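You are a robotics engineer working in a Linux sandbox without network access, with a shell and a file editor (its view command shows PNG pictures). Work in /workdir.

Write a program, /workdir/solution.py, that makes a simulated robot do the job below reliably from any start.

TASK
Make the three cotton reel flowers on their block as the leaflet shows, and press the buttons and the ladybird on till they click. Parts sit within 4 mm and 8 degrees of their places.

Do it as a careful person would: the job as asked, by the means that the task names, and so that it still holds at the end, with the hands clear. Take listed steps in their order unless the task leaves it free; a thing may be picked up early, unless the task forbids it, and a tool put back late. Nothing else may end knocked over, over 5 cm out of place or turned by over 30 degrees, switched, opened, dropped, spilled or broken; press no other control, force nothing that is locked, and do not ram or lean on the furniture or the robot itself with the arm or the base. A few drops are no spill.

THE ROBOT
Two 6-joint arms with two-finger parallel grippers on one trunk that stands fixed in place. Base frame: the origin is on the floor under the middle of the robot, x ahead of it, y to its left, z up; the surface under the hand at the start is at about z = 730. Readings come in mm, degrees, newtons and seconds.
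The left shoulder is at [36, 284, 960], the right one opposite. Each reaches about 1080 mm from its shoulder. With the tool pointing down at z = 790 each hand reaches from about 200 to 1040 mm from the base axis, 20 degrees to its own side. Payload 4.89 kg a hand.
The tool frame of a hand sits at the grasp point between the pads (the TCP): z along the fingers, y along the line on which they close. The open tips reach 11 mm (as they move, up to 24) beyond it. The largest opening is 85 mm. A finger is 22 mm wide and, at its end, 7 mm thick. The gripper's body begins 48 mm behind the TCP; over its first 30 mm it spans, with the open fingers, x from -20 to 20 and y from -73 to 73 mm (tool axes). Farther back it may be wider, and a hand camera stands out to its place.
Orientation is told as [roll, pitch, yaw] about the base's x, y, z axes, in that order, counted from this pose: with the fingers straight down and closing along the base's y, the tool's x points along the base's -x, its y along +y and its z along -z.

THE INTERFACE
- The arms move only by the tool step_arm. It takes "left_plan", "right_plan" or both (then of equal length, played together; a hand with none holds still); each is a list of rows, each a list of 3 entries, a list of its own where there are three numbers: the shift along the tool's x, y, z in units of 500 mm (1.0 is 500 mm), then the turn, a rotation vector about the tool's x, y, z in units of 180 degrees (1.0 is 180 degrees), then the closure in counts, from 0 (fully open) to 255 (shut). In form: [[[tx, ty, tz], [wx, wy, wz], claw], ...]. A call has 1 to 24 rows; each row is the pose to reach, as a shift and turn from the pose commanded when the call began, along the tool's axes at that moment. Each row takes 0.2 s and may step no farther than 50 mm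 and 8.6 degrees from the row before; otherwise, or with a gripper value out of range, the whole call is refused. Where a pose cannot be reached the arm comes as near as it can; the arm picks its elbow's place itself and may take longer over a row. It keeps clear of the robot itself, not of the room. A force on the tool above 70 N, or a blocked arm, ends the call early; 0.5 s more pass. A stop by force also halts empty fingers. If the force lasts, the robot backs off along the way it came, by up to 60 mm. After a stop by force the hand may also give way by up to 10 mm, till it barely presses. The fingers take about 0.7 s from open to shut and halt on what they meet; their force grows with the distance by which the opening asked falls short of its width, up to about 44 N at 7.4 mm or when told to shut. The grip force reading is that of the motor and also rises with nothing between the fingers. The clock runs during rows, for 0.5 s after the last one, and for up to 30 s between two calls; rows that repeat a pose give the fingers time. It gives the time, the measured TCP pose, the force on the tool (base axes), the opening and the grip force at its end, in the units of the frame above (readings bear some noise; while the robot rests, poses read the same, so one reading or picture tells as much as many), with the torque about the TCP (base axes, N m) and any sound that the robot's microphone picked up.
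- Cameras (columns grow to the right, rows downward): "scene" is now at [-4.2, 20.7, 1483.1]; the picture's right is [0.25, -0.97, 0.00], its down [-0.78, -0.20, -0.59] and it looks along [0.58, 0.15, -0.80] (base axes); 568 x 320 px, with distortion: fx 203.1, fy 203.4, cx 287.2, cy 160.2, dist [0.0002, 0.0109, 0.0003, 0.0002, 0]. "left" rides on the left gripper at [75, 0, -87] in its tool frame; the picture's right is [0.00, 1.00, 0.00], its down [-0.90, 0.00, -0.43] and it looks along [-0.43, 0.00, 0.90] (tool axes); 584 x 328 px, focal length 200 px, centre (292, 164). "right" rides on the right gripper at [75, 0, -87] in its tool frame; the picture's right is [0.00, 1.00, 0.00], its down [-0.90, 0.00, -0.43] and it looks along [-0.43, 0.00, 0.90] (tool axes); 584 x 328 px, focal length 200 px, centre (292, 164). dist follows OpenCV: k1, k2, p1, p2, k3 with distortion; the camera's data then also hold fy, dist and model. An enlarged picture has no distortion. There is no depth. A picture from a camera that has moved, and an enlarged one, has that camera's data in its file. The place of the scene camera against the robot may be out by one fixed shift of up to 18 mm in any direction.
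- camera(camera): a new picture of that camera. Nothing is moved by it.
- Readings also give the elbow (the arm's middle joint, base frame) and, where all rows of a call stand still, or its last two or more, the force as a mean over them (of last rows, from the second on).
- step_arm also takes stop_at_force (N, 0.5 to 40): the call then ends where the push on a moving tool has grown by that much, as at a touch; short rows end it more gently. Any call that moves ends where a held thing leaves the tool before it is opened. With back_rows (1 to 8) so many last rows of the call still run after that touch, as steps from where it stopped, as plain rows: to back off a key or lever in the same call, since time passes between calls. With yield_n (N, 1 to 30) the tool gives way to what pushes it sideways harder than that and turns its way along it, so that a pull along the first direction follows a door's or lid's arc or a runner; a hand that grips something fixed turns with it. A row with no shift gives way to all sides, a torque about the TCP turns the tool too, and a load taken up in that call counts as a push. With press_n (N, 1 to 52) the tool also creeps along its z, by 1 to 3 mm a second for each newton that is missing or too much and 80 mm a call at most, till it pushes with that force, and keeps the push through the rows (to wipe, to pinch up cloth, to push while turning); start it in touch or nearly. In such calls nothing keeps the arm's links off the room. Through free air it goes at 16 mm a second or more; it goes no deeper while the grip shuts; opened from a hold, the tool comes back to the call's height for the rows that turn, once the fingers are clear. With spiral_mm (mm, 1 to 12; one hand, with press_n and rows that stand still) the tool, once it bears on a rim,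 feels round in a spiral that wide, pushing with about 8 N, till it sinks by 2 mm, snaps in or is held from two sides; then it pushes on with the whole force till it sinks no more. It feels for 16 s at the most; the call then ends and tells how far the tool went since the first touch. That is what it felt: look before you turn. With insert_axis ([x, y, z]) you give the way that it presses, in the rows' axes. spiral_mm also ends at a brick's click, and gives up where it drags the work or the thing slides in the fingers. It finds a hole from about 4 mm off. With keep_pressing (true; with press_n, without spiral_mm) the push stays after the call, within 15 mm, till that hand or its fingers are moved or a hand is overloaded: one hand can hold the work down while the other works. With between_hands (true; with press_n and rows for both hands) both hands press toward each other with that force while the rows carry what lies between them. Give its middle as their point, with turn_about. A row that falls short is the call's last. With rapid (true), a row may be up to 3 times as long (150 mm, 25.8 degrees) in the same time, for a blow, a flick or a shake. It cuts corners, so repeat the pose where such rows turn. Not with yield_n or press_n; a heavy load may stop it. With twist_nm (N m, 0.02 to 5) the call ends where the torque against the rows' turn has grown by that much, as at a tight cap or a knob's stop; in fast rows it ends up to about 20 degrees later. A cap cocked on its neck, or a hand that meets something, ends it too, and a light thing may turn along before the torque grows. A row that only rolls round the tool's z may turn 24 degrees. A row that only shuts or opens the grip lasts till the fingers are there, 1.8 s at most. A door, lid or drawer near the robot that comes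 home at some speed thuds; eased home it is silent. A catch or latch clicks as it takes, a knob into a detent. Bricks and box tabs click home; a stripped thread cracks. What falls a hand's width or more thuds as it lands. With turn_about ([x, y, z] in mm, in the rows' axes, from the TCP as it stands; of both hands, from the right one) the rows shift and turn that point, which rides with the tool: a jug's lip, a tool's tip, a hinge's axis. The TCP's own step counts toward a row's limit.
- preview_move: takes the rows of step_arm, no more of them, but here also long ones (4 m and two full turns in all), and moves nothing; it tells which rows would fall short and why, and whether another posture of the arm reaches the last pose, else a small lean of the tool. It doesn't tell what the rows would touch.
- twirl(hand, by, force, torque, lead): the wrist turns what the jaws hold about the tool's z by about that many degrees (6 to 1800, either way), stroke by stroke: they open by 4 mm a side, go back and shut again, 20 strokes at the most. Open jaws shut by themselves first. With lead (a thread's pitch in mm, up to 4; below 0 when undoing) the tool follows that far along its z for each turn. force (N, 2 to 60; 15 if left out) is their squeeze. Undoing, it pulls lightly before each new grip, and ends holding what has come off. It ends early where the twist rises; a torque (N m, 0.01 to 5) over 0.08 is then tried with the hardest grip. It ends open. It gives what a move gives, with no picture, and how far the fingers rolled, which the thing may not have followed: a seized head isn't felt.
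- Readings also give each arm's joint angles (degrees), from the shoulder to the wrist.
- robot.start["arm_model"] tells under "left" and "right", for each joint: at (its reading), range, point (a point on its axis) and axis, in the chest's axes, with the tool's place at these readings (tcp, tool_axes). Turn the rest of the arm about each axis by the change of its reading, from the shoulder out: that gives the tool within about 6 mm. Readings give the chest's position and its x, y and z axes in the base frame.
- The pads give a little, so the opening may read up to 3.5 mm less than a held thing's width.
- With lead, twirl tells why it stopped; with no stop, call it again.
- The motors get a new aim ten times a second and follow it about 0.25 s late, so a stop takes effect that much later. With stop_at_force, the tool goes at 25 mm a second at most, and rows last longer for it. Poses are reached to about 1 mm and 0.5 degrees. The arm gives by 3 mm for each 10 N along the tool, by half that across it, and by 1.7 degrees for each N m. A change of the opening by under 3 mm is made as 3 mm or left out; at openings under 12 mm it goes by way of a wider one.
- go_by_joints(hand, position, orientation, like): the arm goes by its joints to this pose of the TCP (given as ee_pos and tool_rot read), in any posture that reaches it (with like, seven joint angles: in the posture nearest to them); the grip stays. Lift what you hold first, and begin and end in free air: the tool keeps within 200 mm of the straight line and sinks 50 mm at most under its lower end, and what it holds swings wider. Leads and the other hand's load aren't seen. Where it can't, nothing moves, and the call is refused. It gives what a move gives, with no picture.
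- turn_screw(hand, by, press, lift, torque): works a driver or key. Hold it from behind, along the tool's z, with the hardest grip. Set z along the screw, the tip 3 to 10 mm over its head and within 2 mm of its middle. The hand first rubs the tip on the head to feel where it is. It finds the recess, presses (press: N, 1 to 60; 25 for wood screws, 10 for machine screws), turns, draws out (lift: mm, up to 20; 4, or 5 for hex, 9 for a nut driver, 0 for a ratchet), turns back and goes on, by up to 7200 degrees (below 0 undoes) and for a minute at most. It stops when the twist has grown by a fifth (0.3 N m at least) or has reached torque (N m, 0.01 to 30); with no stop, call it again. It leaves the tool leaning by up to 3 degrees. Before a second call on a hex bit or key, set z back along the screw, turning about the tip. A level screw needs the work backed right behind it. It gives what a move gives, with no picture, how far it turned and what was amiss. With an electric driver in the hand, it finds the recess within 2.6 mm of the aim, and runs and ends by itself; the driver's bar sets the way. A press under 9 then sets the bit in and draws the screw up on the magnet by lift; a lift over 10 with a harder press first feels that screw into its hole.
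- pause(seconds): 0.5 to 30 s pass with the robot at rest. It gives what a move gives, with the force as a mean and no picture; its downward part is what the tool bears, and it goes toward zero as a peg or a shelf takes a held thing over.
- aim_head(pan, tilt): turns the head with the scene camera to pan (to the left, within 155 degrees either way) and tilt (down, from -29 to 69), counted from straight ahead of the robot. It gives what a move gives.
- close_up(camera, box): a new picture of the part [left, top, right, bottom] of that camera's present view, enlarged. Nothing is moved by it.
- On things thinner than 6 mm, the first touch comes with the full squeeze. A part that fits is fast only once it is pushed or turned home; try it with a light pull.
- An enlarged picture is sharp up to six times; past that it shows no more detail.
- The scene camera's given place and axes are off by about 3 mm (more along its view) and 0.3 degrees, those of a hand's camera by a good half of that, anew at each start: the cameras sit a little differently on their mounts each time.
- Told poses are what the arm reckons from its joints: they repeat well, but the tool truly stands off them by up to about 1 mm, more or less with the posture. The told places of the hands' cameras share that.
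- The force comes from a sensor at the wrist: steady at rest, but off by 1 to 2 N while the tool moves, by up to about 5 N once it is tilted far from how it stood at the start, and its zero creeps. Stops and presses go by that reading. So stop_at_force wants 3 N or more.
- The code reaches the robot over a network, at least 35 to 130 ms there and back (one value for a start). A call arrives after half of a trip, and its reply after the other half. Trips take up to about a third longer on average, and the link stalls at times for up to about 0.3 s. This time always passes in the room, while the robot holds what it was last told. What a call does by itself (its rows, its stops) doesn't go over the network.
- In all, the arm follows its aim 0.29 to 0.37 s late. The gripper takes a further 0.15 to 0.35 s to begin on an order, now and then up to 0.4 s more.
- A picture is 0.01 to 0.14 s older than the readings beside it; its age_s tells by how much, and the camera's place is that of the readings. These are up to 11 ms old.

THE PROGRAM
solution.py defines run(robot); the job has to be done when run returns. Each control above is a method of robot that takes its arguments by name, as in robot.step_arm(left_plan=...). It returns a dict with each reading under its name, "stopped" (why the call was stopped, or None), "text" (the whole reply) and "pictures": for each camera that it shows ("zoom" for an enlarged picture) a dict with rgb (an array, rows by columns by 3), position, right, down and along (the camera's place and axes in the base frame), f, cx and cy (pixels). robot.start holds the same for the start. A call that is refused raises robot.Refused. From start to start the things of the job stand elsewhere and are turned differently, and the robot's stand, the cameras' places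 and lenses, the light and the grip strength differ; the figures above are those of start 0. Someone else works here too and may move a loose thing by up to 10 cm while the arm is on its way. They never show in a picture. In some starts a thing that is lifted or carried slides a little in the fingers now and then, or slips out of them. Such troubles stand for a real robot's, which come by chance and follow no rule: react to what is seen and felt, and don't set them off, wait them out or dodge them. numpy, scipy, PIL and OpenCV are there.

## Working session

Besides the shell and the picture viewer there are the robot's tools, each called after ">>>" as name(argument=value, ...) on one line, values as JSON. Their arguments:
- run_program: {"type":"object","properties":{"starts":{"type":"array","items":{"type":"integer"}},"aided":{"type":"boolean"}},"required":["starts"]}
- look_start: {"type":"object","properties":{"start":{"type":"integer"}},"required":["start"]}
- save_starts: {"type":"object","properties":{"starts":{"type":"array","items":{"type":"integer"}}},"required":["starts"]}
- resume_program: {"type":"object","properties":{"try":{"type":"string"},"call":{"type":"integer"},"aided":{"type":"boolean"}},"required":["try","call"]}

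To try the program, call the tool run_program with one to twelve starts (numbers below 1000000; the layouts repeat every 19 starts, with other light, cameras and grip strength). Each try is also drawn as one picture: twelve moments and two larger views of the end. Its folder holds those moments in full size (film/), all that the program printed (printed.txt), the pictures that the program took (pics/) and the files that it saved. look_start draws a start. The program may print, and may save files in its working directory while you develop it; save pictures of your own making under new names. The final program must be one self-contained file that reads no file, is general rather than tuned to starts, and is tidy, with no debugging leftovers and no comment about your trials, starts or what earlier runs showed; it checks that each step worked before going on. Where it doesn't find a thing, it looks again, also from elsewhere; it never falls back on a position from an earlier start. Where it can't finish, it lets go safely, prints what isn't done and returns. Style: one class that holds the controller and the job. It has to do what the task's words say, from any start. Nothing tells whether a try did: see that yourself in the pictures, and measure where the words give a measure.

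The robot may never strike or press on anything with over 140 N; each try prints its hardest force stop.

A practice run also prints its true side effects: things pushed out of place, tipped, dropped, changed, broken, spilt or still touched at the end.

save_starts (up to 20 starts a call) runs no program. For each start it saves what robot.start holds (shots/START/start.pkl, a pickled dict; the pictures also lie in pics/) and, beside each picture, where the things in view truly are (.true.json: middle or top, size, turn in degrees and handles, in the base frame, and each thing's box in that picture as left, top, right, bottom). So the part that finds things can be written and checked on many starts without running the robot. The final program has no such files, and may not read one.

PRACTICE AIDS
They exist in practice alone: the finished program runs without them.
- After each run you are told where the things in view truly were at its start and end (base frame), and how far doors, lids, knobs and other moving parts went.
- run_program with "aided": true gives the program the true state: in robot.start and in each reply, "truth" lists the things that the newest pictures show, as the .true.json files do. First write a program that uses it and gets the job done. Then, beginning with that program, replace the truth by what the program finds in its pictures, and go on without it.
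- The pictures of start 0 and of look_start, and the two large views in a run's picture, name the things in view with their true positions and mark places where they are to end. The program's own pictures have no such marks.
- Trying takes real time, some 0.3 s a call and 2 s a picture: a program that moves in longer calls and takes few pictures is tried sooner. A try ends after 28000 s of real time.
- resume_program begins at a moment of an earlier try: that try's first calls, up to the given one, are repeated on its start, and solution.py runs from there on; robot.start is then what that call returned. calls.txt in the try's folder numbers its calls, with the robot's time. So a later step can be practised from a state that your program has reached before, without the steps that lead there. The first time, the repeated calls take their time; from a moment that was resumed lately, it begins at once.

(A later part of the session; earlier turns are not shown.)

```bash
cd /workdir && cat src/b_vis.py
```

```text
# ---------------------------------------------------------------- pictures

def camera_of(picture):
    pose = shift(*picture["position"])
    pose[:3, :3] = Rotation.from_matrix(np.c_[picture["right"], picture["down"], picture["along"]]).as_matrix()
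    return Record(pose=pose, focal=picture["f"], centre=np.array([picture["cx"], picture["cy"]]) - 0.5)


def make_view(picture):
    """A picture as log brightness and log colour ratios, with its camera and a mask of where its sight is open."""
    logs = np.log(cv2.GaussianBlur(picture["rgb"].astype(np.float32), (0, 0), 0.9) + 5)
    return Record(**vars(camera_of(picture)), light=logs.mean(2), tint=logs[..., ::2] - logs[..., 1:2], maps={},
                  open=np.ones(logs.shape[:2], np.uint8))


def depth_of(view, points):
    return (points - view.pose[:3, 3]) @ view.pose[:3, 2]


def project(view, points):
    local = (points - view.pose[:3, 3]) @ view.pose[:3, :3]
    return local[..., :2] / np.maximum(local[..., 2:], 1) * view.focal + view.centre


def rays(view, pixels):
    flat = (np.asarray(pixels, float) - view.centre) / view.focal
    return unit(np.concatenate([flat, np.ones_like(flat[..., :1])], -1) @ view.pose[:3, :3].T)


def at_height(view, pixels, height):
    along, eye = rays(view, pixels), view.pose[:3, 3]
    return eye + along * (height - eye[2]) / np.minimum(along[..., 2:], -0.02)


def meeting_point(views, pixels):
    across = [np.eye(3) - np.outer(ray, ray) for ray in map(rays, views, pixels)]
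    return np.linalg.solve(sum(across), sum(a @ view.pose[:3, 3] for a, view in zip(across, views)))


def sample(image, pixels):
    return ndimage.map_coordinates(image, [pixels[..., 1], pixels[..., 0]], order=1, mode="nearest")


def blank(image, view, points):
    cv2.fillConvexPoly(image, cv2.convexHull(np.clip(project(view, points), -4000, 4000).astype(np.int32)), 0)


def colour_cast(views):
    """By how much the wood in the middle of these views differs from its true colour."""
    tints = np.concatenate([view.tint[60:220, 150:430].reshape(-1, 2) for view in views])
    wood = tints[(tints[:, 0] > 0.1) & (tints[:, 1] < -0.1)]
    return (np.median(wood, 0) - WOOD if len(wood) else np.zeros(2)).astype(np.float32)


def likeness(view, colour):
    """Positive where a view shows the colour."""
    if colour not in view.maps:
        low, high, least = HUES[colour]
        low, high = np.radians([low, high])
        red, blue = view.tint[..., 0], view.tint[..., 1]
        if colour in ("orange", "yellow"):  # wood in shadow comes close to these
            least += np.interp(view.light, (3.0, 4.0, 4.5, 5.0), (0.28, 0.19, 0, -0.1))
        sides = np.minimum(blue * np.cos(low) - red * np.sin(low), red * np.sin(high) - blue * np.cos(high))
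        view.maps[colour] = np.minimum(np.hypot(red, blue) - least, 3 * sides).astype(np.float32)
    return view.maps[colour]


def clumps(view, colour, height, free=True, gap=0.0):
    """The patches of a colour, joined across small gaps, measured as if they lay at a height."""
    strength = likeness(view, colour)
    mask = (strength > 0) & (np.asarray(free) > 0)
    drop = view.pose[2, 3] - height
    if gap:
        mask = ndimage.binary_opening(mask, np.ones((2, 2)))
    labels = ndimage.label(ndimage.maximum_filter(mask, 2 * int(gap * view.focal / drop / 2) + 1))[0] * mask
    found = []
    for number, box in enumerate(ndimage.find_objects(labels), 1):
        pixels = np.argwhere(labels[box] == number)[:, ::-1] + (box[1].start, box[0].start)
        if len(pixels) < 10:
            continue
        points = at_height(view, pixels, height)
        areas = depth_of(view, points) ** 3 / view.focal ** 2 / drop
        middle = areas @ points / areas.sum()
        across = unit(np.cross(UP, middle - view.pose[:3, 3] + 1e-6))
        found.append(Record(view=view, colour=colour, points=points, middle=middle, pixel=project(view, middle),
                            area=areas.sum(), breadth=np.ptp(points @ across),
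                            box=cv2.minAreaRect(points[:, :2].astype(np.float32)),
                            vivid=np.percentile(strength[pixels[:, 1], pixels[:, 0]], 90),
                            cut=pixels.min() == 0 or (pixels.max(0) + 1 == mask.shape[::-1]).any()))
    return found


# ---------------------------------------------------------------- the block and the room

def whole_leaves(view, height):
    """The leaves painted on the block that a close view shows in full."""
    leaves = [leaf for leaf in clumps(view, "green", height) if 85 < leaf.area < 140 and max(leaf.box[1]) < 30 and not leaf.cut]
    usual = np.percentile([leaf.area for leaf in leaves] or [1], 65)
    return [leaf for leaf in leaves if abs(leaf.area / usual - 1) < 0.07]


def match_leaves(leaves, known=None, slack=4.0):
    """The block pose that explains most of these leaves, and about how many it explains. The pattern nearly
    repeats itself, so a known pose is only given up for a clearly better one that faces the same way."""
    spots = np.array([complex(*leaf.middle[:2]) for leaf in leaves] or [np.inf])
    model = LEAVES[:, 0] + 1j * LEAVES[:, 1]

    def explained(middle, spin):
        return np.maximum(1 - (abs((middle + spin * model)[:, None] - spots).min(1) / slack / 2) ** 2, 0).sum()

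    best, most, bar = known, 0, 0
    if known is not None:
        most = explained(complex(*known[:2, 3]), complex(*known[:2, 0]))
        bar = most + 1.8
    for (a, b), (c, d) in itertools.product(itertools.combinations(spots, 2), itertools.permutations(model, 2)):
        if abs(c - d) > 60 and abs(abs(a - b) - abs(c - d)) < slack:
            spin = np.exp(1j * np.angle((a - b) / (c - d)))
            middle = (a + b - spin * (c + d)) / 2
            score = explained(middle, spin)
            if score > bar and (known is None or (spin / complex(*known[:2, 0])).real > 0):
                best = shift(middle.real, middle.imag, leaves[0].middle[2]) @ turn(z=np.degrees(np.angle(spin)))
                most = bar = score
    return best, most


def pair_leaves(leaves, block, slack):
    """Each leaf that lies near one of the block's, with that one's place on the block."""
    distances = [norm(carry(block, LEAVES) - leaf.middle) for leaf in leaves]
    return [(leaf, LEAVES[d.argmin()]) for leaf, d in zip(leaves, distances) if d.min() < slack]


def leaf_misses(pairs, block):
    return np.ravel([(at_height(leaf.view, leaf.pixel, block[2, 3]) - carry(block, place))[:2] for leaf, place in pairs])


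def mosaic(tiles, table, grain=1.5):
    """Joins views taken from one place into a single one that looks straight down."""
    pose = shift(*tiles[0].pose[:3, 3]) @ turn(z=-90) @ turn(x=180)
    view = Record(pose=pose, focal=(pose[2, 3] - table) / grain, centre=np.zeros(2), maps={})
    view.centre = -project(view, np.array([1000, 880, table]))
    points = at_height(view, np.dstack(np.meshgrid(np.arange(1400 // grain), np.arange(800 // grain))), table)
    joined, best = np.zeros(points.shape, np.float32), np.zeros(points.shape[:2])
    for tile in tiles:
        pixels = project(tile, points).astype(np.float32)
        margin = np.minimum(pixels, np.array(tile.light.shape[::-1]) - 1 - pixels).min(2)
        better = margin > best
        joined[better] = cv2.remap(np.dstack([tile.light, tile.tint]), pixels, None, cv2.INTER_LINEAR)[better]
        best = np.maximum(best, margin)
    view.light, view.tint = joined[..., 0], joined[..., 1:]
    return view


def paleness(view):
    """+1 on paper and boards, -1 on wood, 0 where it is too dark to tell."""
    return (np.clip((0.2 - view.tint @ unit(WOOD)) / 0.1, -1, 1) * (view.light > 3.3)).astype(np.float32)


def border(corners, counts, inset):
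    """Points so far inside a flat outline, so many along each of its sides."""
    sides = zip(corners, np.roll(corners, -1, 0), np.roll(corners, -2, 0), counts)
    return np.vstack([np.linspace(a, b, count + 2)[1:-1] + inset * unit(c - b) for a, b, c, count in sides])


def best_placing(view, image, inner, outer, xs, ys, table):
    """The level pose at which an image is highest at the inner points and lowest at the outer ones."""
    points = np.vstack([inner, outer])
    signs = np.r_[np.ones(len(inner)) / len(inner), -np.ones(len(outer)) / len(outer)]
    axes = xs, ys, np.arange(-12, 13, 4)
    for blur, step in ((4, 2.5), (1.5, 0.8), (1, 0)):
        x, y, yaw = (grid.reshape(-1, 1) for grid in np.meshgrid(*axes))
        level = (points[:, 0] + 1j * points[:, 1]) * np.exp(1j * np.radians(yaw)) + x + 1j * y
        world = np.dstack([level.real, level.imag, np.broadcast_to(points[:, 2] + table, level.shape)])
        k = (sample(cv2.GaussianBlur(image, (0, 0), blur), project(view, world)) @ signs).argmax()
        axes = [values[k, 0] + np.arange(-4, 5) * step * scale for values, scale in ((x, 1), (y, 1), (yaw, 0.4))]
    return shift(x[k, 0], y[k, 0], table) @ turn(z=yaw[k, 0])


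def find_leaflet(view, table):
    """The pose of the middle of the leaflet's lower edge."""
    foot = np.vstack([LEAFLET[:2], LEAFLET[[1, 0]] + 0.35 * (LEAFLET[2] - LEAFLET[1])])
    inner = np.vstack([border(foot, (16, 7, 0, 7), 5), border(foot, (10, 0, 0, 0), 45)])
    outer = border(foot, (16, 7, 0, 7), -5)
    return best_placing(view, paleness(view), inner, outer, np.arange(450, 860, 8), np.arange(-150, 450, 8), table)


def find_boards(view, leaflet):
    image = paleness(view)
    blank(image, view, carry(leaflet, LEAFLET))
    inner = np.vstack([border(BOARD, (7, 9, 7, 9), 6), border(BOARD, (3, 3, 3, 3), 50)])
    outer = border(BOARD, (7, 9, 7, 9), -6)
    x, y, table = leaflet[:3, 3]
    return [best_placing(view, image, inner, outer, np.arange(x - 270, x - 20, 8), y + side * np.arange(150, 420, 8), table)
            for side in SIDES.values()]


def table_mask(view, leaflet):
    """Where a view shows the table, less the leaflet."""
    outside = np.ones(view.light.shape, np.uint8)
    blank(outside, view, carry(leaflet, TABLE_TOP))
    mask = 1 - outside
    blank(mask, view, carry(leaflet, LEAFLET * (1, 1.02, 1) - (4, 0, 0)))
    return mask


def size_up(clump, table):
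    """Gives a clump its rough middle, its length if it is a stem, and the prism that keeps the hand off it."""
    view, eye = clump.view, clump.view.pose[:3, 3]
    (x, y), (long, short), angle = clump.box
    lying = shift(x, y) @ turn(z=angle), 4, long / 2, short / 2
    clump.foot, clump.length = None, max(long, short) + PIN_LENGTH
    if clump.area > 4000:
        clump.prism = prism(lying[0], table + 70, *lying[1:])
    elif clump.colour == "green":
        points = at_height(view, project(view, clump.points), table + RACK_HEIGHT)
        spans = norm((points - eye)[:, :2])
        clump.prism = prism(lying[0], table + 20, *lying[1:])
        if clump.breadth < 16:  # it points away from the camera, as an upright thing does
            clump.foot = points[spans < spans.min() + 8].mean(0)
            top = eye[2] - (eye[2] - clump.foot[2]) * (spans.min() + 8) / spans.max() + PIN_LENGTH
            clump.length = top - (clump.foot[2] - 20)
            clump.middle = np.r_[clump.foot[:2], (top + clump.foot[2]) / 2]
            clump.prism = prism(shift(*clump.foot), top + 8, 10)
    elif clump.colour not in ("red", "yellow") and clump.breadth < 37:
        clump.middle = at_height(view, clump.pixel, table + 22)
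        clump.prism = prism(shift(*clump.middle), table + 52, 24)
    else:
        clump.prism = prism(shift(*clump.middle), table + 28, max(clump.breadth / 2 + 6, 15))
    return clump


def covers(clump, point):
    """Whether a clump lies over a point, as its view shows them."""
    return norm(project(clump.view, clump.points) - project(clump.view, point)).min() < 7


def unlikeness(clump, shape):
    """How badly a clump suits a shape; up to about 1 for the part itself. A lying stem may be partly hidden."""
    if clump.colour != shape.colour or clump.area > 4000:
        return np.inf
    if shape.kind == "stem":
        return 0.3 if clump.foot is None else np.tanh(abs(clump.length - shape.height) / 50)
    return abs(np.log(clump.area / shape.area)) + 2 * abs(np.log(max(clump.breadth, 1) / shape.breadth))


# ---------------------------------------------------------------- fitting parts to pictures

def draw(shape, pose, view, scale=1.0):
    """Paints a shape's labels as the view would show them; also gives each solid's outline."""
    eye = np.r_[carry(inverse(pose), view.pose[:3, 3]), 1]
    behind = [piece.plane is not None and piece.plane @ eye < 0 for piece in shape.solids]
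    order = [p for p, b in zip(shape.solids, behind) if b][::-1] + [p for p, b in zip(shape.solids, behind) if not b]
    labels, outlines = np.zeros((np.array(view.light.shape) * scale).astype(int), np.uint8), []
    for piece in order:
        pixels = (project(view, carry(pose, piece.points)) + 0.5) * scale - 0.5
        hull = cv2.convexHull(pixels.astype(np.float32), returnPoints=False)[:, 0]
        cv2.fillConvexPoly(labels, np.round(np.clip(pixels[hull], -4000, 4000) * 16).astype(np.int32), piece.label, shift=4)
        outlines.append((piece.label, piece.points[hull]))
    labels[cv2.resize(view.open, labels.shape[::-1], interpolation=cv2.INTER_NEAREST) == 0] = UNSEEN
    return labels, outlines


def outline_points(shape, pose, view):
    """Points on a shape's visible outlines: their pixels, outward normals and the labels on either side."""
    labels, outlines = draw(shape, pose, view)
    points, onward, inner = [], [], []
    for label, loop in outlines:
        loop = np.vstack([loop, loop[:1]])
        length = np.r_[0, np.cumsum(norm(np.diff(loop, axis=0)))]
        marks = np.arange(0.5, length[-1] - 0.5, shape.spacing)
        before, here, after = (np.stack([np.interp(marks + d, length, c) for c in loop.T], 1) for d in (-0.4, 0, 0.4))
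        points.append(here)
        onward.append(here + after - before)
        inner.append(np.full(len(marks), label))
    points, onward, inner = np.vstack(points), np.vstack(onward), np.concatenate(inner)
    pixels = project(view, carry(pose, points))
    normal = unit(project(view, carry(pose, onward)) - pixels) @ [[0, -1], [1, 0]]
    inside, outer = (ndimage.map_coordinates(labels, (pixels + d * normal).T[::-1], order=0, cval=UNSEEN) for d in (-1.6, 2.2))
    keep = (inside == inner) & (outer != inner) & (outer != UNSEEN)
    return [values[keep] for values in (points, pixels, normal, inner, outer)]


def find_edges(shape, pose, view, reach):
    """Pairs the outline points with the nearest edge of the right kind in the picture."""
    points, pixels, normal, inner, outer = outline_points(shape, pose, view)
    if not len(points):
        return None
    size = np.maximum(depth_of(view, carry(pose, points)), 20) / view.focal
    span, rim = np.ceil((reach + 1.5) / np.median(size)) + 1, int(1.5 / np.median(size))
    steps = np.arange(-span, span + 0.1, 0.5)
    track = pixels[:, None] + steps[:, None] * normal[:, None]
    own = sample(likeness(view, shape.colour), track)
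    profiles = -own, sample(view.light, track), sample(view.tint[..., 0], track), sample(view.tint[..., 1], track)
    fading, light, red, blue = (6 * ndimage.gaussian_filter1d(p, 1.5, order=1, mode="nearest") for p in profiles)
    change = np.sqrt(light ** 2 / 3 + red ** 2 + blue ** 2)
    behind, beyond = (ndimage.maximum_filter1d(own, 2 * rim + 1, origin=origin) > -0.05 for origin in (rim, -rim))
    leaving, entering = (np.sqrt(change * np.clip(sign * fading, 0, change)) for sign in (1, -1))
    strength = np.select([(inner == OWN)[:, None], (inner == DARK)[:, None], (outer == OWN)[:, None]],
                         [leaving * behind, light / 2, entering * beyond], change)
    peak = (strength * np.exp(-0.5 * (steps * size[:, None] / reach) ** 2))[:, 3:-3].argmax(1) + 3
    left, top, right = (strength[np.arange(len(peak)), peak + d] for d in (-2, 0, 2))
    offset = steps[peak] + np.clip((right - left) / np.maximum(4 * top - 2 * left - 2 * right, 1e-6), -1, 1)
    return Record(view=view, points=points, normal=normal * size[:, None], found=pixels + offset[:, None] * normal,
                  weight=np.clip(top / 0.12 - 0.3, 0, 1), coloured=inner == OWN)


def edge_misses(edges, pose, bleed=0.0):
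    """How far each outline point lies outside its edge, where the colour bleeds outward by so much."""
    return np.concatenate([((project(e.view, carry(pose, e.points)) - e.found) * e.normal).sum(1) + bleed * e.coloured
                           for e in edges])


def refine(shape, pose, views, reach=3.0, spread=(20, 20, 20, 60, 60, 60), pivot=None, start=(0,) * 6):
    """Moves a pose till the shape's outlines lie on the pictures' edges; gives it with the share of them that do.
    The spread says how far it may well be off, along and about the pivot's axes, and the start where to begin."""
    pivot = pose @ shift(z=shape.height / 2) if pivot is None else pivot
    rest, change, prior = inverse(pivot) @ pose, np.r_[start, 0.0], 1.0 / np.square([*spread, BLEED])

    def moved(by):
        return pivot @ shift(*by[:3]) @ turn(*by[3:6]) @ rest

    def misses(by):
        return edge_misses(edges, moved(by), by[6])

    for within in np.geomspace(reach, 0.5, 5 if reach <= 3 else 7):
        edges = [e for e in (find_edges(shape, moved(change), view, within) for view in views) if e]
        if not edges:
            return pose, 0.0
        weight = np.concatenate([e.weight for e in edges])
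        for _ in range(4):
            error = misses(change)
            slope = np.stack([misses(change + 0.01 * d) - error for d in np.eye(7)], 1) / 0.01
            trusted = slope.T * weight / (1 + (4 * error / within) ** 2)
            change = change - np.linalg.solve(trusted @ slope + np.diag(prior), trusted @ error + prior * change)
    return moved(change), float(np.mean(weight * (abs(misses(change)) < 0.45)))


def contrast(view, inner, outer):
    """How much a view's colour at some points differs from that at others."""
    layers = view.light, view.tint[..., 0], view.tint[..., 1]
    return norm(np.array([np.median(sample(layer, project(view, inner))) - np.median(sample(layer, project(view, outer)))
                          for layer in layers]))


def hole_below(shape, pose, views):
    """Positive if a button's hole is in the face that this pose takes for its underside."""
    votes = 0.0
    for view, (z, sign) in itertools.product(views, ((0, -1), (shape.height, 1))):
        slant = sign * unit(view.pose[:3, 3] - carry(pose, z * UP)) @ pose[:3, 2]
        centre, ring = (carry(pose, lathe([(radius, z)])) for radius in (1.2, 5))
        votes += sign * max(slant - 0.15, 0) * (0.3 - contrast(view, centre, ring))
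    return votes


def pin_contrast(shape, pose, views):
    """How clearly the views show a pin where this pose of a stem has it."""
    pin = carry(pose, np.outer(shape.height - np.arange(3, PIN_LENGTH - 5), UP))
    sides = [6 * unit(np.cross(pose[:3, 2], view.pose[:3, 3] - pin[0])) for view in views]
    return sum(min(contrast(view, pin, pin + side), contrast(view, pin, pin - side)) for view, side in zip(views, sides))


def screen(view, block, fitted, shape, near):
    """Closes a view's sight where the block or a fitted part may hide a loose part, or be taken for it."""
    eye, box = view.pose[:3, 3], np.array(list(itertools.product((-1, 1), (-1, 1), (0, -1)))) * BLOCK
    points = carry(inverse(block), [eye, near]) + UP * BLOCK[2] / 2
    if not ((points > BLOCK * (1, 1, 0.5)).all(0) | (points < -BLOCK).all(0)).any():
        blank(view.open, view, carry(block, box))
    for part in fitted:
        seat = block @ part.seat
        if part.shape.colour == shape.colour or norm(middle_of(part.shape, seat) - eye) < norm(near - eye):
            for piece in part.shape.solids:
                blank(view.open, view, carry(seat, piece.points * (1.1, 1.1, 1)))


def patch(shape, view, near, scale):
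    """The mask of the shape's colour round a place, reduced by a scale."""
    mask = cv2.resize(likeness(view, shape.colour) * view.open, None, fx=scale, fy=scale, interpolation=cv2.INTER_AREA) > 0
    labels, count = ndimage.label(mask)
    if not count:
        return None
    numbers = np.arange(1, count + 1)
    middles = np.array(ndimage.center_of_mass(mask, labels, numbers))[:, ::-1]
    reach = np.hypot(shape.radius, shape.height / 2) * scale * view.focal / depth_of(view, near)
    nearness = np.exp(-(norm(middles - project(view, near) * scale) / reach) ** 2)
    chief = np.argmax(ndimage.sum(mask, labels, numbers) * nearness)
    return np.isin(labels, numbers[norm(middles - middles[chief]) < reach])


def search(shape, views, near, scale=0.3):
    """Finds the pose of a compact part from several views, whichever way it lies; gives it with its quality."""
    showing = [(view, mask) for view in views for mask in [patch(shape, view, near, scale)] if mask is not None]
    if len(showing) < 2:
        return None, 0.0
    largest = max(mask.sum() for _, mask in showing)
    showing.sort(key=lambda pair: -pair[1].sum())
    coloured, masks = zip(*showing[:2], *(pair for pair in showing[2:] if pair[1].sum() > largest / 5))
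    middles = [np.argwhere(mask).mean(0)[::-1] for mask in masks]
    middle = meeting_point(coloured, [(m + 0.5) / scale - 0.5 for m in middles])

    def overlap(pose):
        shares, aims = [], []
        for view, mask, seen in zip(coloured, masks, middles):
            pixels = np.argwhere(draw(shape, pose, view, scale)[0] == OWN)[:, ::-1]
            slide = seen - pixels.mean(0) if len(pixels) else np.zeros(2)
            common = sample(mask.astype(np.float32), pixels + slide).sum()
            shares.append(common / (len(pixels) + mask.sum() - common))
            aims.append(project(view, middle_of(shape, pose)) + slide / scale)
        return np.mean(shares), shift(*meeting_point(coloured, aims) - middle_of(shape, pose)) @ pose

    def best_spin(pose, step):
        return max((overlap(pose @ turn(z=spin)) for spin in np.arange(0, shape.period or 1, step)), key=lambda o: o[0])

    results = []
    tilts = {"reel": (20, 90), "flower": (20, 162, 180), "button": (35, 90, 145, 180), "ladybird": (32, 90, 150, 180)}
    for tilt in (0,) + tilts[shape.kind]:
        headings = range(0, 360 if tilt % 180 else 1, 20 if tilt == 90 else 45)
        guesses = [shift(*middle) @ turn(z=heading) @ turn(y=tilt) @ shift(z=-shape.height / 2) for heading in headings]
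        pose = max((best_spin(guess, min(shape.period / 5, 30) or 1) for guess in guesses), key=lambda o: o[0])[1]
        pose, share = refine(shape, pose, views)
        if shape.kind == "ladybird":
            pose, share = refine(shape, best_spin(pose, 10)[1], views)
        results.append((pose, share * overlap(pose)[0]))
    pose, quality = max(results, key=lambda result: result[1])
    if shape.kind == "button" and hole_below(shape, pose, views) < 0:
        pose = refine(shape, pose @ shift(z=shape.height) @ turn(y=180), views)[0]
    return pose, quality


def trace_stem(shape, views, near, table, grain=2.5):
    """Finds a standing or lying stem from the space that is green in every view; gives its pose and quality."""
    def greenness(points):
        return np.mean([sample(np.pad(likeness(view, "green"), 1), project(view, points) + 1) > 0 for view in views], 0)

    axes = [np.arange(-90, 91, grain) + near[0], np.arange(-90, 91, grain) + near[1], np.arange(0, 200, grain) + table]
    grid = np.stack(np.meshgrid(*axes, indexing="ij"), -1)
    labels, count = ndimage.label(greenness(grid) == 1, np.ones((3, 3, 3)))
    bodies = [body for body in (grid[labels == n] for n in range(1, count + 1)) if norm(np.ptp(body, axis=0)) > 35]
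    shaft, results = int(shape.height - PIN_LENGTH), [(None, 0.0)]
    for body in sorted(bodies, key=lambda b: norm(b - near).min())[:3]:
        middle = body.mean(0)
        axis = np.linalg.svd(body - middle, full_matrices=False)[2][0]
        axis *= np.copysign(1, axis[2])
        if axis[2] > 0.97:  # a stem that stands is told by its height, since a hole may hide its foot
            foot = middle + axis * (((body - middle) @ axis).max() - shaft)
            if abs(foot[2] - table - STEM_FOOT) < 14:
                pose = shift(*foot[:2], table + STEM_FOOT) @ turn(*tilt_to(axis))
                results.append(refine(shape, pose, views, 5.0, (20, 20, 0.2, 60, 60, 0.01)))
            continue
        line = middle + np.outer(np.arange(-shaft, shaft), axis)
        green = greenness(line)
        match = np.correlate(green, np.pad(np.ones(shaft), 12, constant_values=-1), "same") / shaft
        if match.max() > 0.55 and (green > 0.5).sum() < shaft + 20:
            senses = [shift(*line[match.argmax()]) @ turn(*tilt_to(way)) @ shift(z=-shaft / 2) for way in (axis, -axis)]
            senses = [refine(shape, pose, views, 6.0)[0] for pose in senses]
            rough = max(senses, key=lambda pose: pin_contrast(shape, pose, views))
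            results += [refine(shape, rough @ shift(z=z), views) for z in (0, -6, 6)]
    return max(results, key=lambda result: result[1])


def fit_held(shape, pose, grip, view):
    """The pose of a held part and its share. It may have turned between the pads or slid along its axis.
    A long slide, or a swing of a stem that is held from the side, is believed only if it suits clearly better."""
    pinch = np.clip(carry(grip, (0, 0, 22))[2], 0, shape.height)
    pivot = pose @ turn(z=np.degrees(np.arctan2(-grip[0, 1], grip[1, 1]))) @ shift(z=pinch)
    swings = [(1, 0)] + [(8, angle) for angle in range(-24, 25, 4) if shape.kind == "stem" and from_side(grip)]
    fits = []
    for z, (play, swing), spin in itertools.product((0, 3.5, -3.5), swings, (0, 15, -15) if shape.period else (0,)):
        spread = shape.play[0], 1, shape.play[1], 0.4, play, 12 if shape.period else 0.01
        seen, share = refine(shape, pose, [view], 2.5, spread, pivot, (0, 0, z, 0, swing, spin))
        fits.append((seen, share - 0.1 * (play > 1)))
    for z in np.arange(-7, -30, -3.5) if shape.kind == "reel" else ():
        seen, share = refine(shape, shift(z=z) @ pose, [view], 2.5, (1, 1, 2, 0.4, 1, 0.01), shift(z=z) @ pivot)
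        fits.append((seen, share - 0.15))
    return max(fits, key=lambda fit: fit[1])
```

```bash
cd /workdir && sed -n 1,480p src/c_job.py
```

```text
# ---------------------------------------------------------------- the controller and the job

class FlowerMaker:
    """Works with one hand at a time while the other is parked. A step that goes wrong raises RuntimeError."""

    def __init__(self, robot):
        self.robot = robot
        self.state = robot.start
        self.shoulder = np.add(robot.start["arm_model"]["left"]["point"][0], robot.start["chest position"])
        self.cameras = {name: camera_of(picture) for name, picture in robot.start["pictures"].items()}
        self.mounts = {hand: np.eye(4) for hand in SIDES}
        self.scene_shift = np.zeros(3)
        self.casts = {}
        self.hand, self.opening = "left", WIDE
        self.table, self.doubt, self.wall_margin = 730.0, 25.0, 0.0
        self.block = self.leaflet = None
        self.boards, self.rack, self.standing, self.things = [], [], [], []
        self.parts = leaflet_steps()
        self.part = self.parts[0]
        self.held = None

    # ------------------------------------------------------------ reach and room

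    def tcp(self):
        pose = shift(*self.state[self.hand + "_ee_pos"])
        pose[:3, :3] = Rotation.from_euler("xyz", self.state[self.hand + "_tool_rot"], degrees=True).as_matrix()
        return pose @ DOWN

    def arm(self, hand, pose):
        """The arm's posture at a tool pose: wrist roll, stretch and points on its links; None if it has none."""
        mirror = np.array([1.0, SIDES[hand], 1.0])
        x, _, z, point = pose[:3].T * mirror
        wrist = point - WRIST * z
        offset = wrist - self.shoulder
        if norm(offset[:2]) < 200:
            return None
        heading = np.arctan2(offset[1], offset[0]) + np.arcsin(134 / norm(offset[:2]))
        ahead = np.array([np.cos(heading), np.sin(heading), 0])
        across = np.array([-ahead[1], ahead[0], 0])
        link = unit(np.cross(z, across))
        knuckle = wrist - 100 * link
        out, up = (knuckle - self.shoulder) @ ahead, knuckle[2] - self.shoulder[2]
        stretch = np.hypot(out, up)
        if not 140 < stretch < 813 or abs(z @ across) > 0.9:
            return None
        rise = np.arctan2(up, out) + np.arccos((425 ** 2 + stretch ** 2 - 392 ** 2) / (850 * stretch))
        elbow = self.shoulder + 425 * (np.cos(rise) * ahead + np.sin(rise) * UP)
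        links = np.vstack([np.linspace(elbow, knuckle + 134 * across, 5),
                           [knuckle + 67 * across, knuckle - 20 * link, wrist + 20 * link, wrist - 20 * z]])
        roll = np.degrees(np.arctan2(np.cross(link, x) @ z, -link @ x)) * SIDES[hand]
        return Record(roll=roll, stretch=stretch, links=links * mirror)

    def obstacles(self, floor=0.0):
        """All that the arm keeps clear of, as prisms; a floor fills the room up to that height over the table."""
        table, leaflet = self.table, self.leaflet
        prisms = [prism(leaflet, table + floor, 5000),
                  prism(leaflet @ shift(x=FAR_WALL + 100), WALL_TOP, self.wall_margin, 100, 2000),
                  prism(leaflet @ shift(y=LEFT_WALL + 100), WALL_TOP, self.wall_margin, 2000, 100)]
        prisms += [prism(leaflet @ shift(x=96 + 5.6 * k), table + 22.1 * (k + 1), 0, 96 - 5.6 * k, 210) for k in range(12)]
        prisms += [prism(board, table + BOARD_HEIGHT, 0, 140, 100) for board in self.boards]
        prisms += self.rack + [thing.prism for thing in self.standing + self.things]
        if self.block is not None:
            prisms.append(prism(self.block, self.block[2, 3], 0, *BLOCK[:2]))
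            for part in self.parts:
                if part.placed:
                    seat = self.block @ part.seat
                    prisms.append(prism(seat, seat[2, 3] + part.shape.height, part.shape.radius))
        return np.array(prisms) + self.doubt * np.eye(8)[6]

    def tall(self, obstacles):
        """The obstacles that nothing can be laid on."""
        return obstacles[obstacles[:, 7] > self.table + BOARD_HEIGHT + 1]

    def clearance(self, hand, pose, spheres, obstacles):
        """The least gap between the obstacles and the arm with these spheres at a tool pose; -inf if it can't get there."""
        arm = self.arm(hand, pose)
        if arm is None or abs(arm.roll) > 174:
            return -np.inf
        points = np.vstack([carry(pose, spheres[:, :3]), arm.links])
        return (gaps(points, obstacles) - np.r_[spheres[:, 3], np.full(len(arm.links), 65)]).min()

    def bulk(self):
        """The working hand as spheres in the tool's frame: with the part that it holds, or else at any opening."""
        if self.held is None:
            return ANY_OPENING
        shape = self.held.part.shape
        count = int(shape.height / shape.radius / 2) + 1
        centres = carry(inverse(self.held.grip), np.outer((np.arange(count) + 0.5) * shape.height / count, UP))
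        return np.r_[hand_spheres(self.held.width), np.c_[centres, np.full(count, np.hypot(shape.radius, shape.height / count / 2))]]

    def awkwardness(self, hand, pose):
        """A cost that grows toward the limits of the arm; inf too near them."""
        arm = self.arm(hand, pose)
        if arm is None or not 150 < arm.stretch < 803 or abs(arm.roll) > 168:
            return np.inf
        return (arm.roll / 120) ** 4 + max(220 - arm.stretch, arm.stretch - 760, 0) / 20

    def strain(self, hand, pose, opening, obstacles, back):
        """The cost of working at a pose that is reached from so far back; inf where there is no room."""
        if pose[2, 2] > -0.28:
            return np.inf
        spheres, ends = hand_spheres(opening), (pose, shift(*back) @ pose)
        room = self.clearance(hand, shift(z=9) @ pose, spheres, obstacles)
        touch = self.clearance(hand, pose, spheres, obstacles) if room > 0 else -np.inf
        walls = obstacles[obstacles[:, 7] >= WALL_TOP]
        if touch < -1.5 or any(self.clearance(hand, end, ANY_OPENING, walls) < 14 for end in ends):
            return np.inf
        return (4 - 4 * touch) * (touch < 0.2) + 0.5 * max(10 - room, 0) + max(self.awkwardness(hand, end) for end in ends)

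    # ------------------------------------------------------------ moving

    def line(self, start, end, stride=45.0):
        """Poses from one to another in steps that a row may take, turning the way the wrist is free to."""
        (tilt, yaw), (last_tilt, last_yaw) = split(start @ DOWN), split(end @ DOWN)
        spin, tip = wrap(last_yaw - yaw), last_tilt - tilt
        first, last = self.arm(self.hand, start), self.arm(self.hand, end)
        if first and last:
            spin += 360 * round((last.roll - first.roll - spin) / 360)
        angle = np.hypot(spin, norm(tip)) + 0.5 * min(abs(spin), norm(tip))
        count = int(max(norm(end[:3, 3] - start[:3, 3]) / stride, angle / 8)) + 1
        return [shift(*(start + t * (end - start))[:3, 3]) @ turn(*tilt + t * tip) @ turn(z=yaw + t * spin) @ DOWN
                for t in np.arange(1, count + 1) / count]

    def rows(self, base, poses):
        claw, rows, last = round(255 * (1 - self.opening / WIDE)), [], np.zeros(3)
        for pose in poses:
            step = inverse(base) @ pose
            short = rotvec(step)
            last = min((short, short - 360 * unit(short)), key=lambda vector: norm(vector - last))
            rows.append([list(step[:3, 3] / 500), list(last / 180), claw])
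        return {self.hand + "_plan": rows}

    def follow(self, poses, **options):
        """Runs through poses; False if something stopped the arm."""
        base = self.tcp()
        for first in range(0, len(poses), 20):
            chunk = poses[first:first + 20]
            self.state = self.robot.step_arm(**self.rows(base, chunk), **options)
            sounds = self.state["text"].partition("heard:")[2].partition("\n")[0]
            if "snap" in sounds or "click" in sounds:
                self.part.loose = False
            if self.held and self.state[self.hand + "_opening"] < 0.7 * self.held.reading:
                self.held = None
                self.part.placed = norm((self.tcp() - self.block @ self.part.seat)[:2, 3]) < 35  # it may be on its seat
                raise RuntimeError("it slipped out of the fingers")
            if self.state["stopped"]:
                return False
            base = chunk[-1]
        return True

    def move(self, goal, stride=45.0, **options):
        return self.follow(self.line(self.tcp(), goal, stride) + [goal], **options)

    def feel(self, goal, stride=4.0, force=5.0):
        """Moves slowly and stops at a touch; gives how far it stayed from the goal."""
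        self.move(goal, stride, stop_at_force=force)
        return norm(goal[:3, 3] - self.tcp()[:3, 3])

    def press(self, poses, force, **options):
        """Runs through poses while pushing straight down."""
        self.follow(poses, press_n=force, insert_axis=list(-self.tcp()[2, :3]), **options)

    def line_up(self, goal):
        """Creeps onto a pose that is near."""
        self.move(goal, 5.0)
        for _ in range(4):
            error = goal[:3, 3] - self.tcp()[:3, 3]
            if norm(error[:2]) < 0.3:
                break
            self.follow([shift(*0.7 * error) @ self.tcp()] * 2)

    def set_opening(self, opening):
        self.opening = opening
        self.follow([self.tcp()] * 2)

    def clear_poses(self, start, end, obstacles):
        """The poses of a straight way, up to the first that lacks room. A held part gets room to slide down."""
        bulk, sag = self.bulk(), shift(z=-15 if self.held else 0)
        poses = [start] + self.line(start, end, 20)
        return list(itertools.takewhile(lambda pose: self.clearance(self.hand, sag @ pose, bulk, obstacles) > 12, poses))

    def crossing(self, start, goal, obstacles):
        """The corners of the lowest clear way up, across and down."""
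        for height in np.arange(min(start[2, 3], goal[2, 3]), 1250, 20):
            way = [shift(z=max(height - pose[2, 3], 0)) @ pose for pose in (start, goal)]
            if len(self.clear_poses(*way, obstacles)) > len(self.line(*way, 20)):
                return way + [goal]
        return None

    def skimming(self, start, goal):
        """The corners of a low way toward a higher goal, as far as it is clear, so that a part has not far to fall."""
        obstacles, options = self.obstacles(floor=30), [(-3.0, [start])]
        for lift in np.arange(0, min(goal[2, 3] - start[2, 3] - 30, 70), 10):
            first = shift(z=lift) @ start
            poses = self.clear_poses(first, shift(z=first[2, 3] - goal[2, 3]) @ goal, obstacles)[:-2]
            options += [(lift / 8 - norm((last - first)[:2, 3]) / 20, [start, first, last]) for last in poses[-1:]]
        return ranked(options)[0][1]

    def route(self, goal):
        """The poses of a clear way to a goal that the robot says it can take, or None."""
        start, obstacles = self.tcp(), self.obstacles(floor=30 if self.held else 55)
        detour = tool((470, 200 * SIDES[self.hand], 1090), 0)
        for first, stops in [(self.skimming(start, goal), [goal])] * bool(self.held) + [([start], [goal]), ([start], [detour, goal])]:
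            legs = [self.crossing(a, b, obstacles) for a, b in zip(first[-1:] + stops, stops)]
            if all(legs):
                corners = first + sum(legs, [])
                poses = [pose for a, b in zip(corners, corners[1:]) if not np.allclose(a, b) for pose in self.line(a, b) + [b]]
                if self.allowed(poses + [goal]):
                    return poses + [goal]
        return None

    def allowed(self, poses):
        try:
            reply = self.robot.preview_move(**self.rows(self.tcp(), poses[::-max(len(poses) // 24 + 1, 2)][::-1]))
        except self.robot.Refused:
            return False
        return "fall short" not in reply["text"]

    def travel(self, goal):
        """Goes to a pose round all obstacles, and feels its way down among the things; False if there is no way."""
        poses = self.route(goal)
        if poses is None:
            return False
        places = np.array([pose[:3, 3] for pose in [self.tcp()] + poses])
        steps, hanging = np.diff(places, axis=0), self.held.part.shape.height if self.held else 0
        sinking = (steps[:, 2] < -1 - 0.3 * norm(steps)) & (places[1:, 2] - hanging < self.table + HEADROOM)
        first = sinking.argmax() if sinking.any() else len(poses)
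        fast, slow = poses[:first], poses[first:]
        arrived = self.follow(fast + fast[-1:]) and self.follow(slow, stop_at_force=15)
        if not arrived or norm(self.tcp()[:3, 3] - goal[:3, 3]) > 15:
            self.wall_margin += 15
            raise RuntimeError("the arm was held up on its way")
        return True

    def back_out(self, least):
        """Feels its way straight up, by so much or as much more as leaves the fingers room to open and shut."""
        start, obstacles = self.tcp(), self.obstacles()
        rises = (z for z in np.arange(least, 250, 5) if self.clearance(self.hand, shift(z=z) @ start, ANY_OPENING, obstacles) > 8)
        self.feel(shift(z=next(rises, least)) @ start, 5.0, 10.0)

    def park(self):
        """Takes the working hand up and back, out of the other's way and of the head camera's view."""
        goal = tool((300, 290 * SIDES[self.hand], 1400), 0)
        if norm(self.tcp()[:3, 3] - goal[:3, 3]) < 10 or self.leaflet is not None and self.travel(goal):
            return
        x, y, z = self.tcp()[:3, 3]
        if z < 980:
            self.feel(shift(z=980 - z) @ self.tcp(), 5.0, 15.0)
        self.move(tool((min(x, 500), np.clip(y, -350, 350), 1150), 0))
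        self.move(goal)

    def use(self, hand):
        if hand != self.hand:
            self.park()
            self.hand, self.opening = hand, WIDE

    # ------------------------------------------------------------ looking

    def view(self, point=None, half=None, camera=None):
        """A view from the working hand: the whole one, or one enlarged to so many mm round a point."""
        camera = camera or self.hand
        lens = self.cameras[camera]
        if camera in SIDES:
            lens.pose = self.tcp() @ MOUNT @ self.mounts[camera]
        if point is None:
            view = make_view(self.robot.camera(camera=camera)["pictures"][camera])
        else:
            size = self.robot.start["pictures"][camera]["rgb"].shape[1::-1]
            reach = np.array([1.78, 1]) * half * lens.focal / max(depth_of(lens, point), 50)
            centre = np.clip(project(lens, point), 0, size)
            box = np.clip([centre - reach, centre + reach], 0, size).ravel().tolist()
            view = make_view(self.robot.close_up(camera=camera, box=box)["pictures"]["zoom"])
        if camera in SIDES:
            view.pose[:3, 3] = self.tcp()[:3, 3] - view.pose[:3, :3] @ inverse(MOUNT)[:3, 3]
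            view.pose = view.pose @ self.mounts[camera]
        else:
            view.pose[:3, 3] += self.scene_shift
        view.tint -= self.casts.get(camera, 0)
        return view

    def balance(self, camera, views):
        cast = colour_cast(views)
        self.casts[camera] = self.casts.get(camera, 0) + cast
        for view in views:
            view.tint -= cast

    def viewpoints(self, point, spots, liking):
        """Sets of clear tool poses that have a point at these spots, or as much farther off as is needed."""
        obstacles, bulk = self.obstacles(), self.bulk()
        screens = obstacles[(norm(obstacles[:, :2] - point[:2]) > 20) | (obstacles[:, 7] < point[2])]
        leans = [upright(self.tcp() @ DOWN) @ DOWN @ turn(y=lean) for lean in (0, 25, -20)]
        options = []
        for number, first in enumerate(leans if liking is None else [liking] + leans[:1]):
            for spin, scale in itertools.product(range(-150, 181, 30), (1, 1.25, 1.55, 1.9, 2.3, 2.8)):
                aim = shift(*point) @ turn(z=spin) @ shift(*-first[:3, 3]) @ first
                poses = [aim @ shift(*-CAMERA_PLACE - (spot - CAMERA_PLACE) * scale) for spot in spots]
                if all(self.clearance(self.hand, pose, bulk, obstacles) > 14 for pose in poses):
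                    sights = [np.linspace(point, carry(pose, CAMERA_PLACE), 25)[4:] for pose in poses]
                    hidden = sum(gaps(sight, screens).min() < 6 for sight in sights)
                    cost = 3 * scale + abs(spin) / 100 + 2 * bool(number) + 2 * hidden
                    options.append((cost + max(self.awkwardness(self.hand, pose) for pose in poses), poses))
        return [poses for _, poses in ranked(options)]

    def visit(self, point, spots, liking=None):
        """Takes the hand to places from which its camera sees a point, and yields at each."""
        seen, self.opening = 0, self.opening if self.held else WIDE
        for poses in self.viewpoints(point, spots, liking)[:8]:
            for pose in sorted(poses, key=lambda p: norm(p[:3, 3] - self.tcp()[:3, 3])):
                if not self.travel(pose):
                    break
                seen += 1
                yield
            if seen >= len(spots):
                return

    def look(self, point, spots, shots, liking=None):
        """For each of the shots (a middle and a half width), views from several places round a point; None if there
        are no such places. It looks with the hand that holds a part, or else with whichever can get there."""
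        hands = sorted(SIDES, key=lambda name: (130 - point[1]) * SIDES[name] - 300 * (name == self.hand))
        for hand in [self.hand] if self.held else hands:
            self.use(hand)
            views = [[self.view(*shot) for shot in shots] for _ in self.visit(point, spots, liking)]
            if len(views) >= 2:
                return list(zip(*views))
        return None

    def overview(self):
        """The table from above, put together from views of the head camera."""
        self.park()
        tiles = [self.view(np.array([540, y, self.table]), 240, "scene") for y in (560, 280, 0, -260)]
        if "scene" not in self.casts:
            self.balance("scene", tiles)
        return mosaic(tiles, self.table)

    def distant_leaves(self, view):
        found = clumps(view, "green", self.table + BLOCK_HEIGHT, table_mask(view, self.leaflet))
        return [leaf for leaf in found if 45 < leaf.area < 220 and max(leaf.box[1]) < 35]

    def on_block(self, clump):
        if self.block is None or clump.colour == "green":
            return False
        return (abs(carry(inverse(self.block), at_height(clump.view, clump.pixel, self.block[2, 3] + 8))) < BLOCK).all()

    def loose_things(self, view, only=None):
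        """The coloured things that a view shows on the table and the block, apart from the parts that are fitted.
        Things of only one colour are also found close to the fitted parts of other colours."""
        free, things = table_mask(view, self.leaflet), []
        for part in self.parts:
            if part.placed and only in (None, part.shape.colour):
                radius = part.shape.radius + 9
                blank(free, view, carry(self.block @ part.seat, lathe([(radius, -4), (radius, part.shape.height + 4)])))
        for colour, raised in itertools.product([only] if only else HUES, (False, True)):
            floor = self.table + BLOCK_HEIGHT * raised
            for clump in clumps(view, colour, floor + 14, free, 4.0):
                leaf = colour == "green" and max(clump.box[1]) < 50
                if clump.vivid > 0.19 and clump.area > 120 and not leaf and self.on_block(clump) == raised:
                    things.append(size_up(clump, floor))
        return things

    def spot_block(self, view):
        """Notes roughly where a distant view shows the block, if that is not where it was."""
        block, count = match_leaves(self.distant_leaves(view), self.block)
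        if count > 5.5 and (self.block is None or norm(carry(block, LEAVES) - carry(self.block, LEAVES)).max() > 8):
            self.block = block

    def survey(self, view=None):
        """Notes where the block and the loose things are now."""
        view = view or self.overview()
        self.spot_block(view)
        self.things = self.loose_things(view)

    def map_room(self):
        """Finds the leaflet, which also tells where the walls are, the two boards and the rack of stems."""
        view = self.overview()
        self.leaflet = find_leaflet(view, self.table)
        self.boards = find_boards(view, self.leaflet)
        self.survey(view)
        self.standing = [thing for thing in self.things if thing.foot is not None]
        feet = [thing.foot - self.leaflet[:3, 3] for thing in self.standing]
        self.rack = [prism(shift(*foot) @ self.leaflet, self.table + RACK_HEIGHT, 4, 15, 32) for foot in feet]

    def find_block(self, views, slack=5.0):
        """Measures the block by its leaves in close views; False if they don't show within so far of their places."""
        leaves = [leaf for view in views for leaf in whole_leaves(view, self.table + BLOCK_HEIGHT)]
        pairs = pair_leaves(leaves, self.block, slack)
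        if len(pairs) < max(3, 0.7 * len(leaves)):
            return False

        def moved(by):
            return self.block @ shift(*by[:2]) @ turn(z=by[2])

        block = moved(least_squares(lambda by: np.r_[leaf_misses(pairs, moved(by)), 0.05 * by], np.zeros(3),
                                    loss="soft_l1", f_scale=0.3).x)
        if np.median(abs(leaf_misses(pairs, block))) > 0.8:
            return False
        self.block = block
        return True

    def track_block(self, views):
        """Measures the block in close views, after a look from higher up if it isn't where it was."""
        if self.find_block(views):
            return True
        for _ in self.visit(self.block[:3, 3] + 130 * UP, OVERHEAD):
            self.spot_block(self.view())
        return self.find_block(views, 12.0)

    def view_seat(self, part, height, liking=None):
        """Yields close views of what reaches so high over a part's seat, each time from elsewhere, and tracks the block."""
        for spots in (PAST, ASIDE, ASIDE * (1, -1, 1), PAST):
            top = carry(self.block @ part.seat, height * UP)
            views = self.look(top, spots, [(top - 25 * UP, 50), (self.block[:3, 3], 135)], liking)
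            if views and (self.track_block(views[1]) or part.guide) and norm(carry(self.block @ part.seat, height * UP) - top) < 10:
                yield views[0]

    def calibrate(self, hand):
        """Finds how a hand's camera sits on its mount from views of the block; False if they disagree."""
        self.use(hand)
        centre, side, views = self.block[:3, 3], SIDES[hand], []
        for yaw, lean in ((0, -25), (0, 0), (-60 * side, 25), (-100 * side, 0), (100 * side, 0), (120 * side, 25)):
            for pose in (tool(centre, yaw * share, lean) @ shift(z=-far) for far in (110, 170) for share in (1, 0.6)):
                clear = self.clearance(self.hand, pose, ANY_OPENING, self.obstacles()) > 14
                if clear and self.awkwardness(self.hand, pose) < 3 and self.travel(pose):
                    views.append(self.view(centre, 120))
                    break
        if len(views) < 3:
            return False
        self.balance(self.hand, views)
        leaves = [whole_leaves(view, centre[2]) for view in views]
        block, count = max(map(match_leaves, leaves), key=lambda match: match[1])
        pairs = pair_leaves(sum(leaves, []), block, 12) if count > 5 else []
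        if len(pairs) < 15:
            return False
        told = [view.pose for view in views]

        def misfit(x):
            for view, pose in zip(views, told):
                view.pose = pose @ shift(*x[:3]) @ turn(*x[3:6])
            return np.r_[leaf_misses(pairs, block @ shift(*x[6:9]) @ turn(z=x[9])), 0.1 * x[:3], x[3:6], 0.3 * x[8]]

        x = least_squares(misfit, np.zeros(10), loss="soft_l1", f_scale=0.3).x
        if np.percentile(abs(misfit(x)), 85) > 0.6:
            return False
        self.mounts[self.hand] = self.mounts[self.hand] @ shift(*x[:3]) @ turn(*x[3:6])
        self.block = block @ shift(*x[6:9]) @ turn(z=x[9])
        self.table = self.block[2, 3] - BLOCK_HEIGHT
        return True

    def align_scene(self):
        """Finds the shift of the head camera that lays its view of the leaves on the measured block; False if none does."""
        leaves = self.distant_leaves(self.overview())
        block, count = match_leaves(leaves)
        if count < 5.5:
            return False
        pairs, view = pair_leaves(leaves, block, 5), leaves[0].view
        told = view.pose

        def misfit(by):
            view.pose = shift(*by) @ told
            return np.r_[leaf_misses(pairs, self.block), 0.05 * by]

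        by = least_squares(misfit, np.zeros(3), loss="soft_l1").x
        if norm(by) > 35:
            return False
        self.scene_shift, self.doubt = self.scene_shift + by, 0.0
        return True

    def sweep(self):
        """Yields wide views of the whole table from the hand cameras."""
        for y, x in itertools.product((0, -260, -420, 260, 480), (-200, -20)):
            point = carry(self.leaflet, (x, y, 0))
            self.use("left" if point[1] > 130 else "right")
            for _ in self.visit(point + 130 * UP, OVERHEAD):
                yield self.view()

    def prepare(self):
        """Finds the block and tunes all three cameras on it."""
        self.use("right")
        for _ in range(3):
            self.map_room()
```

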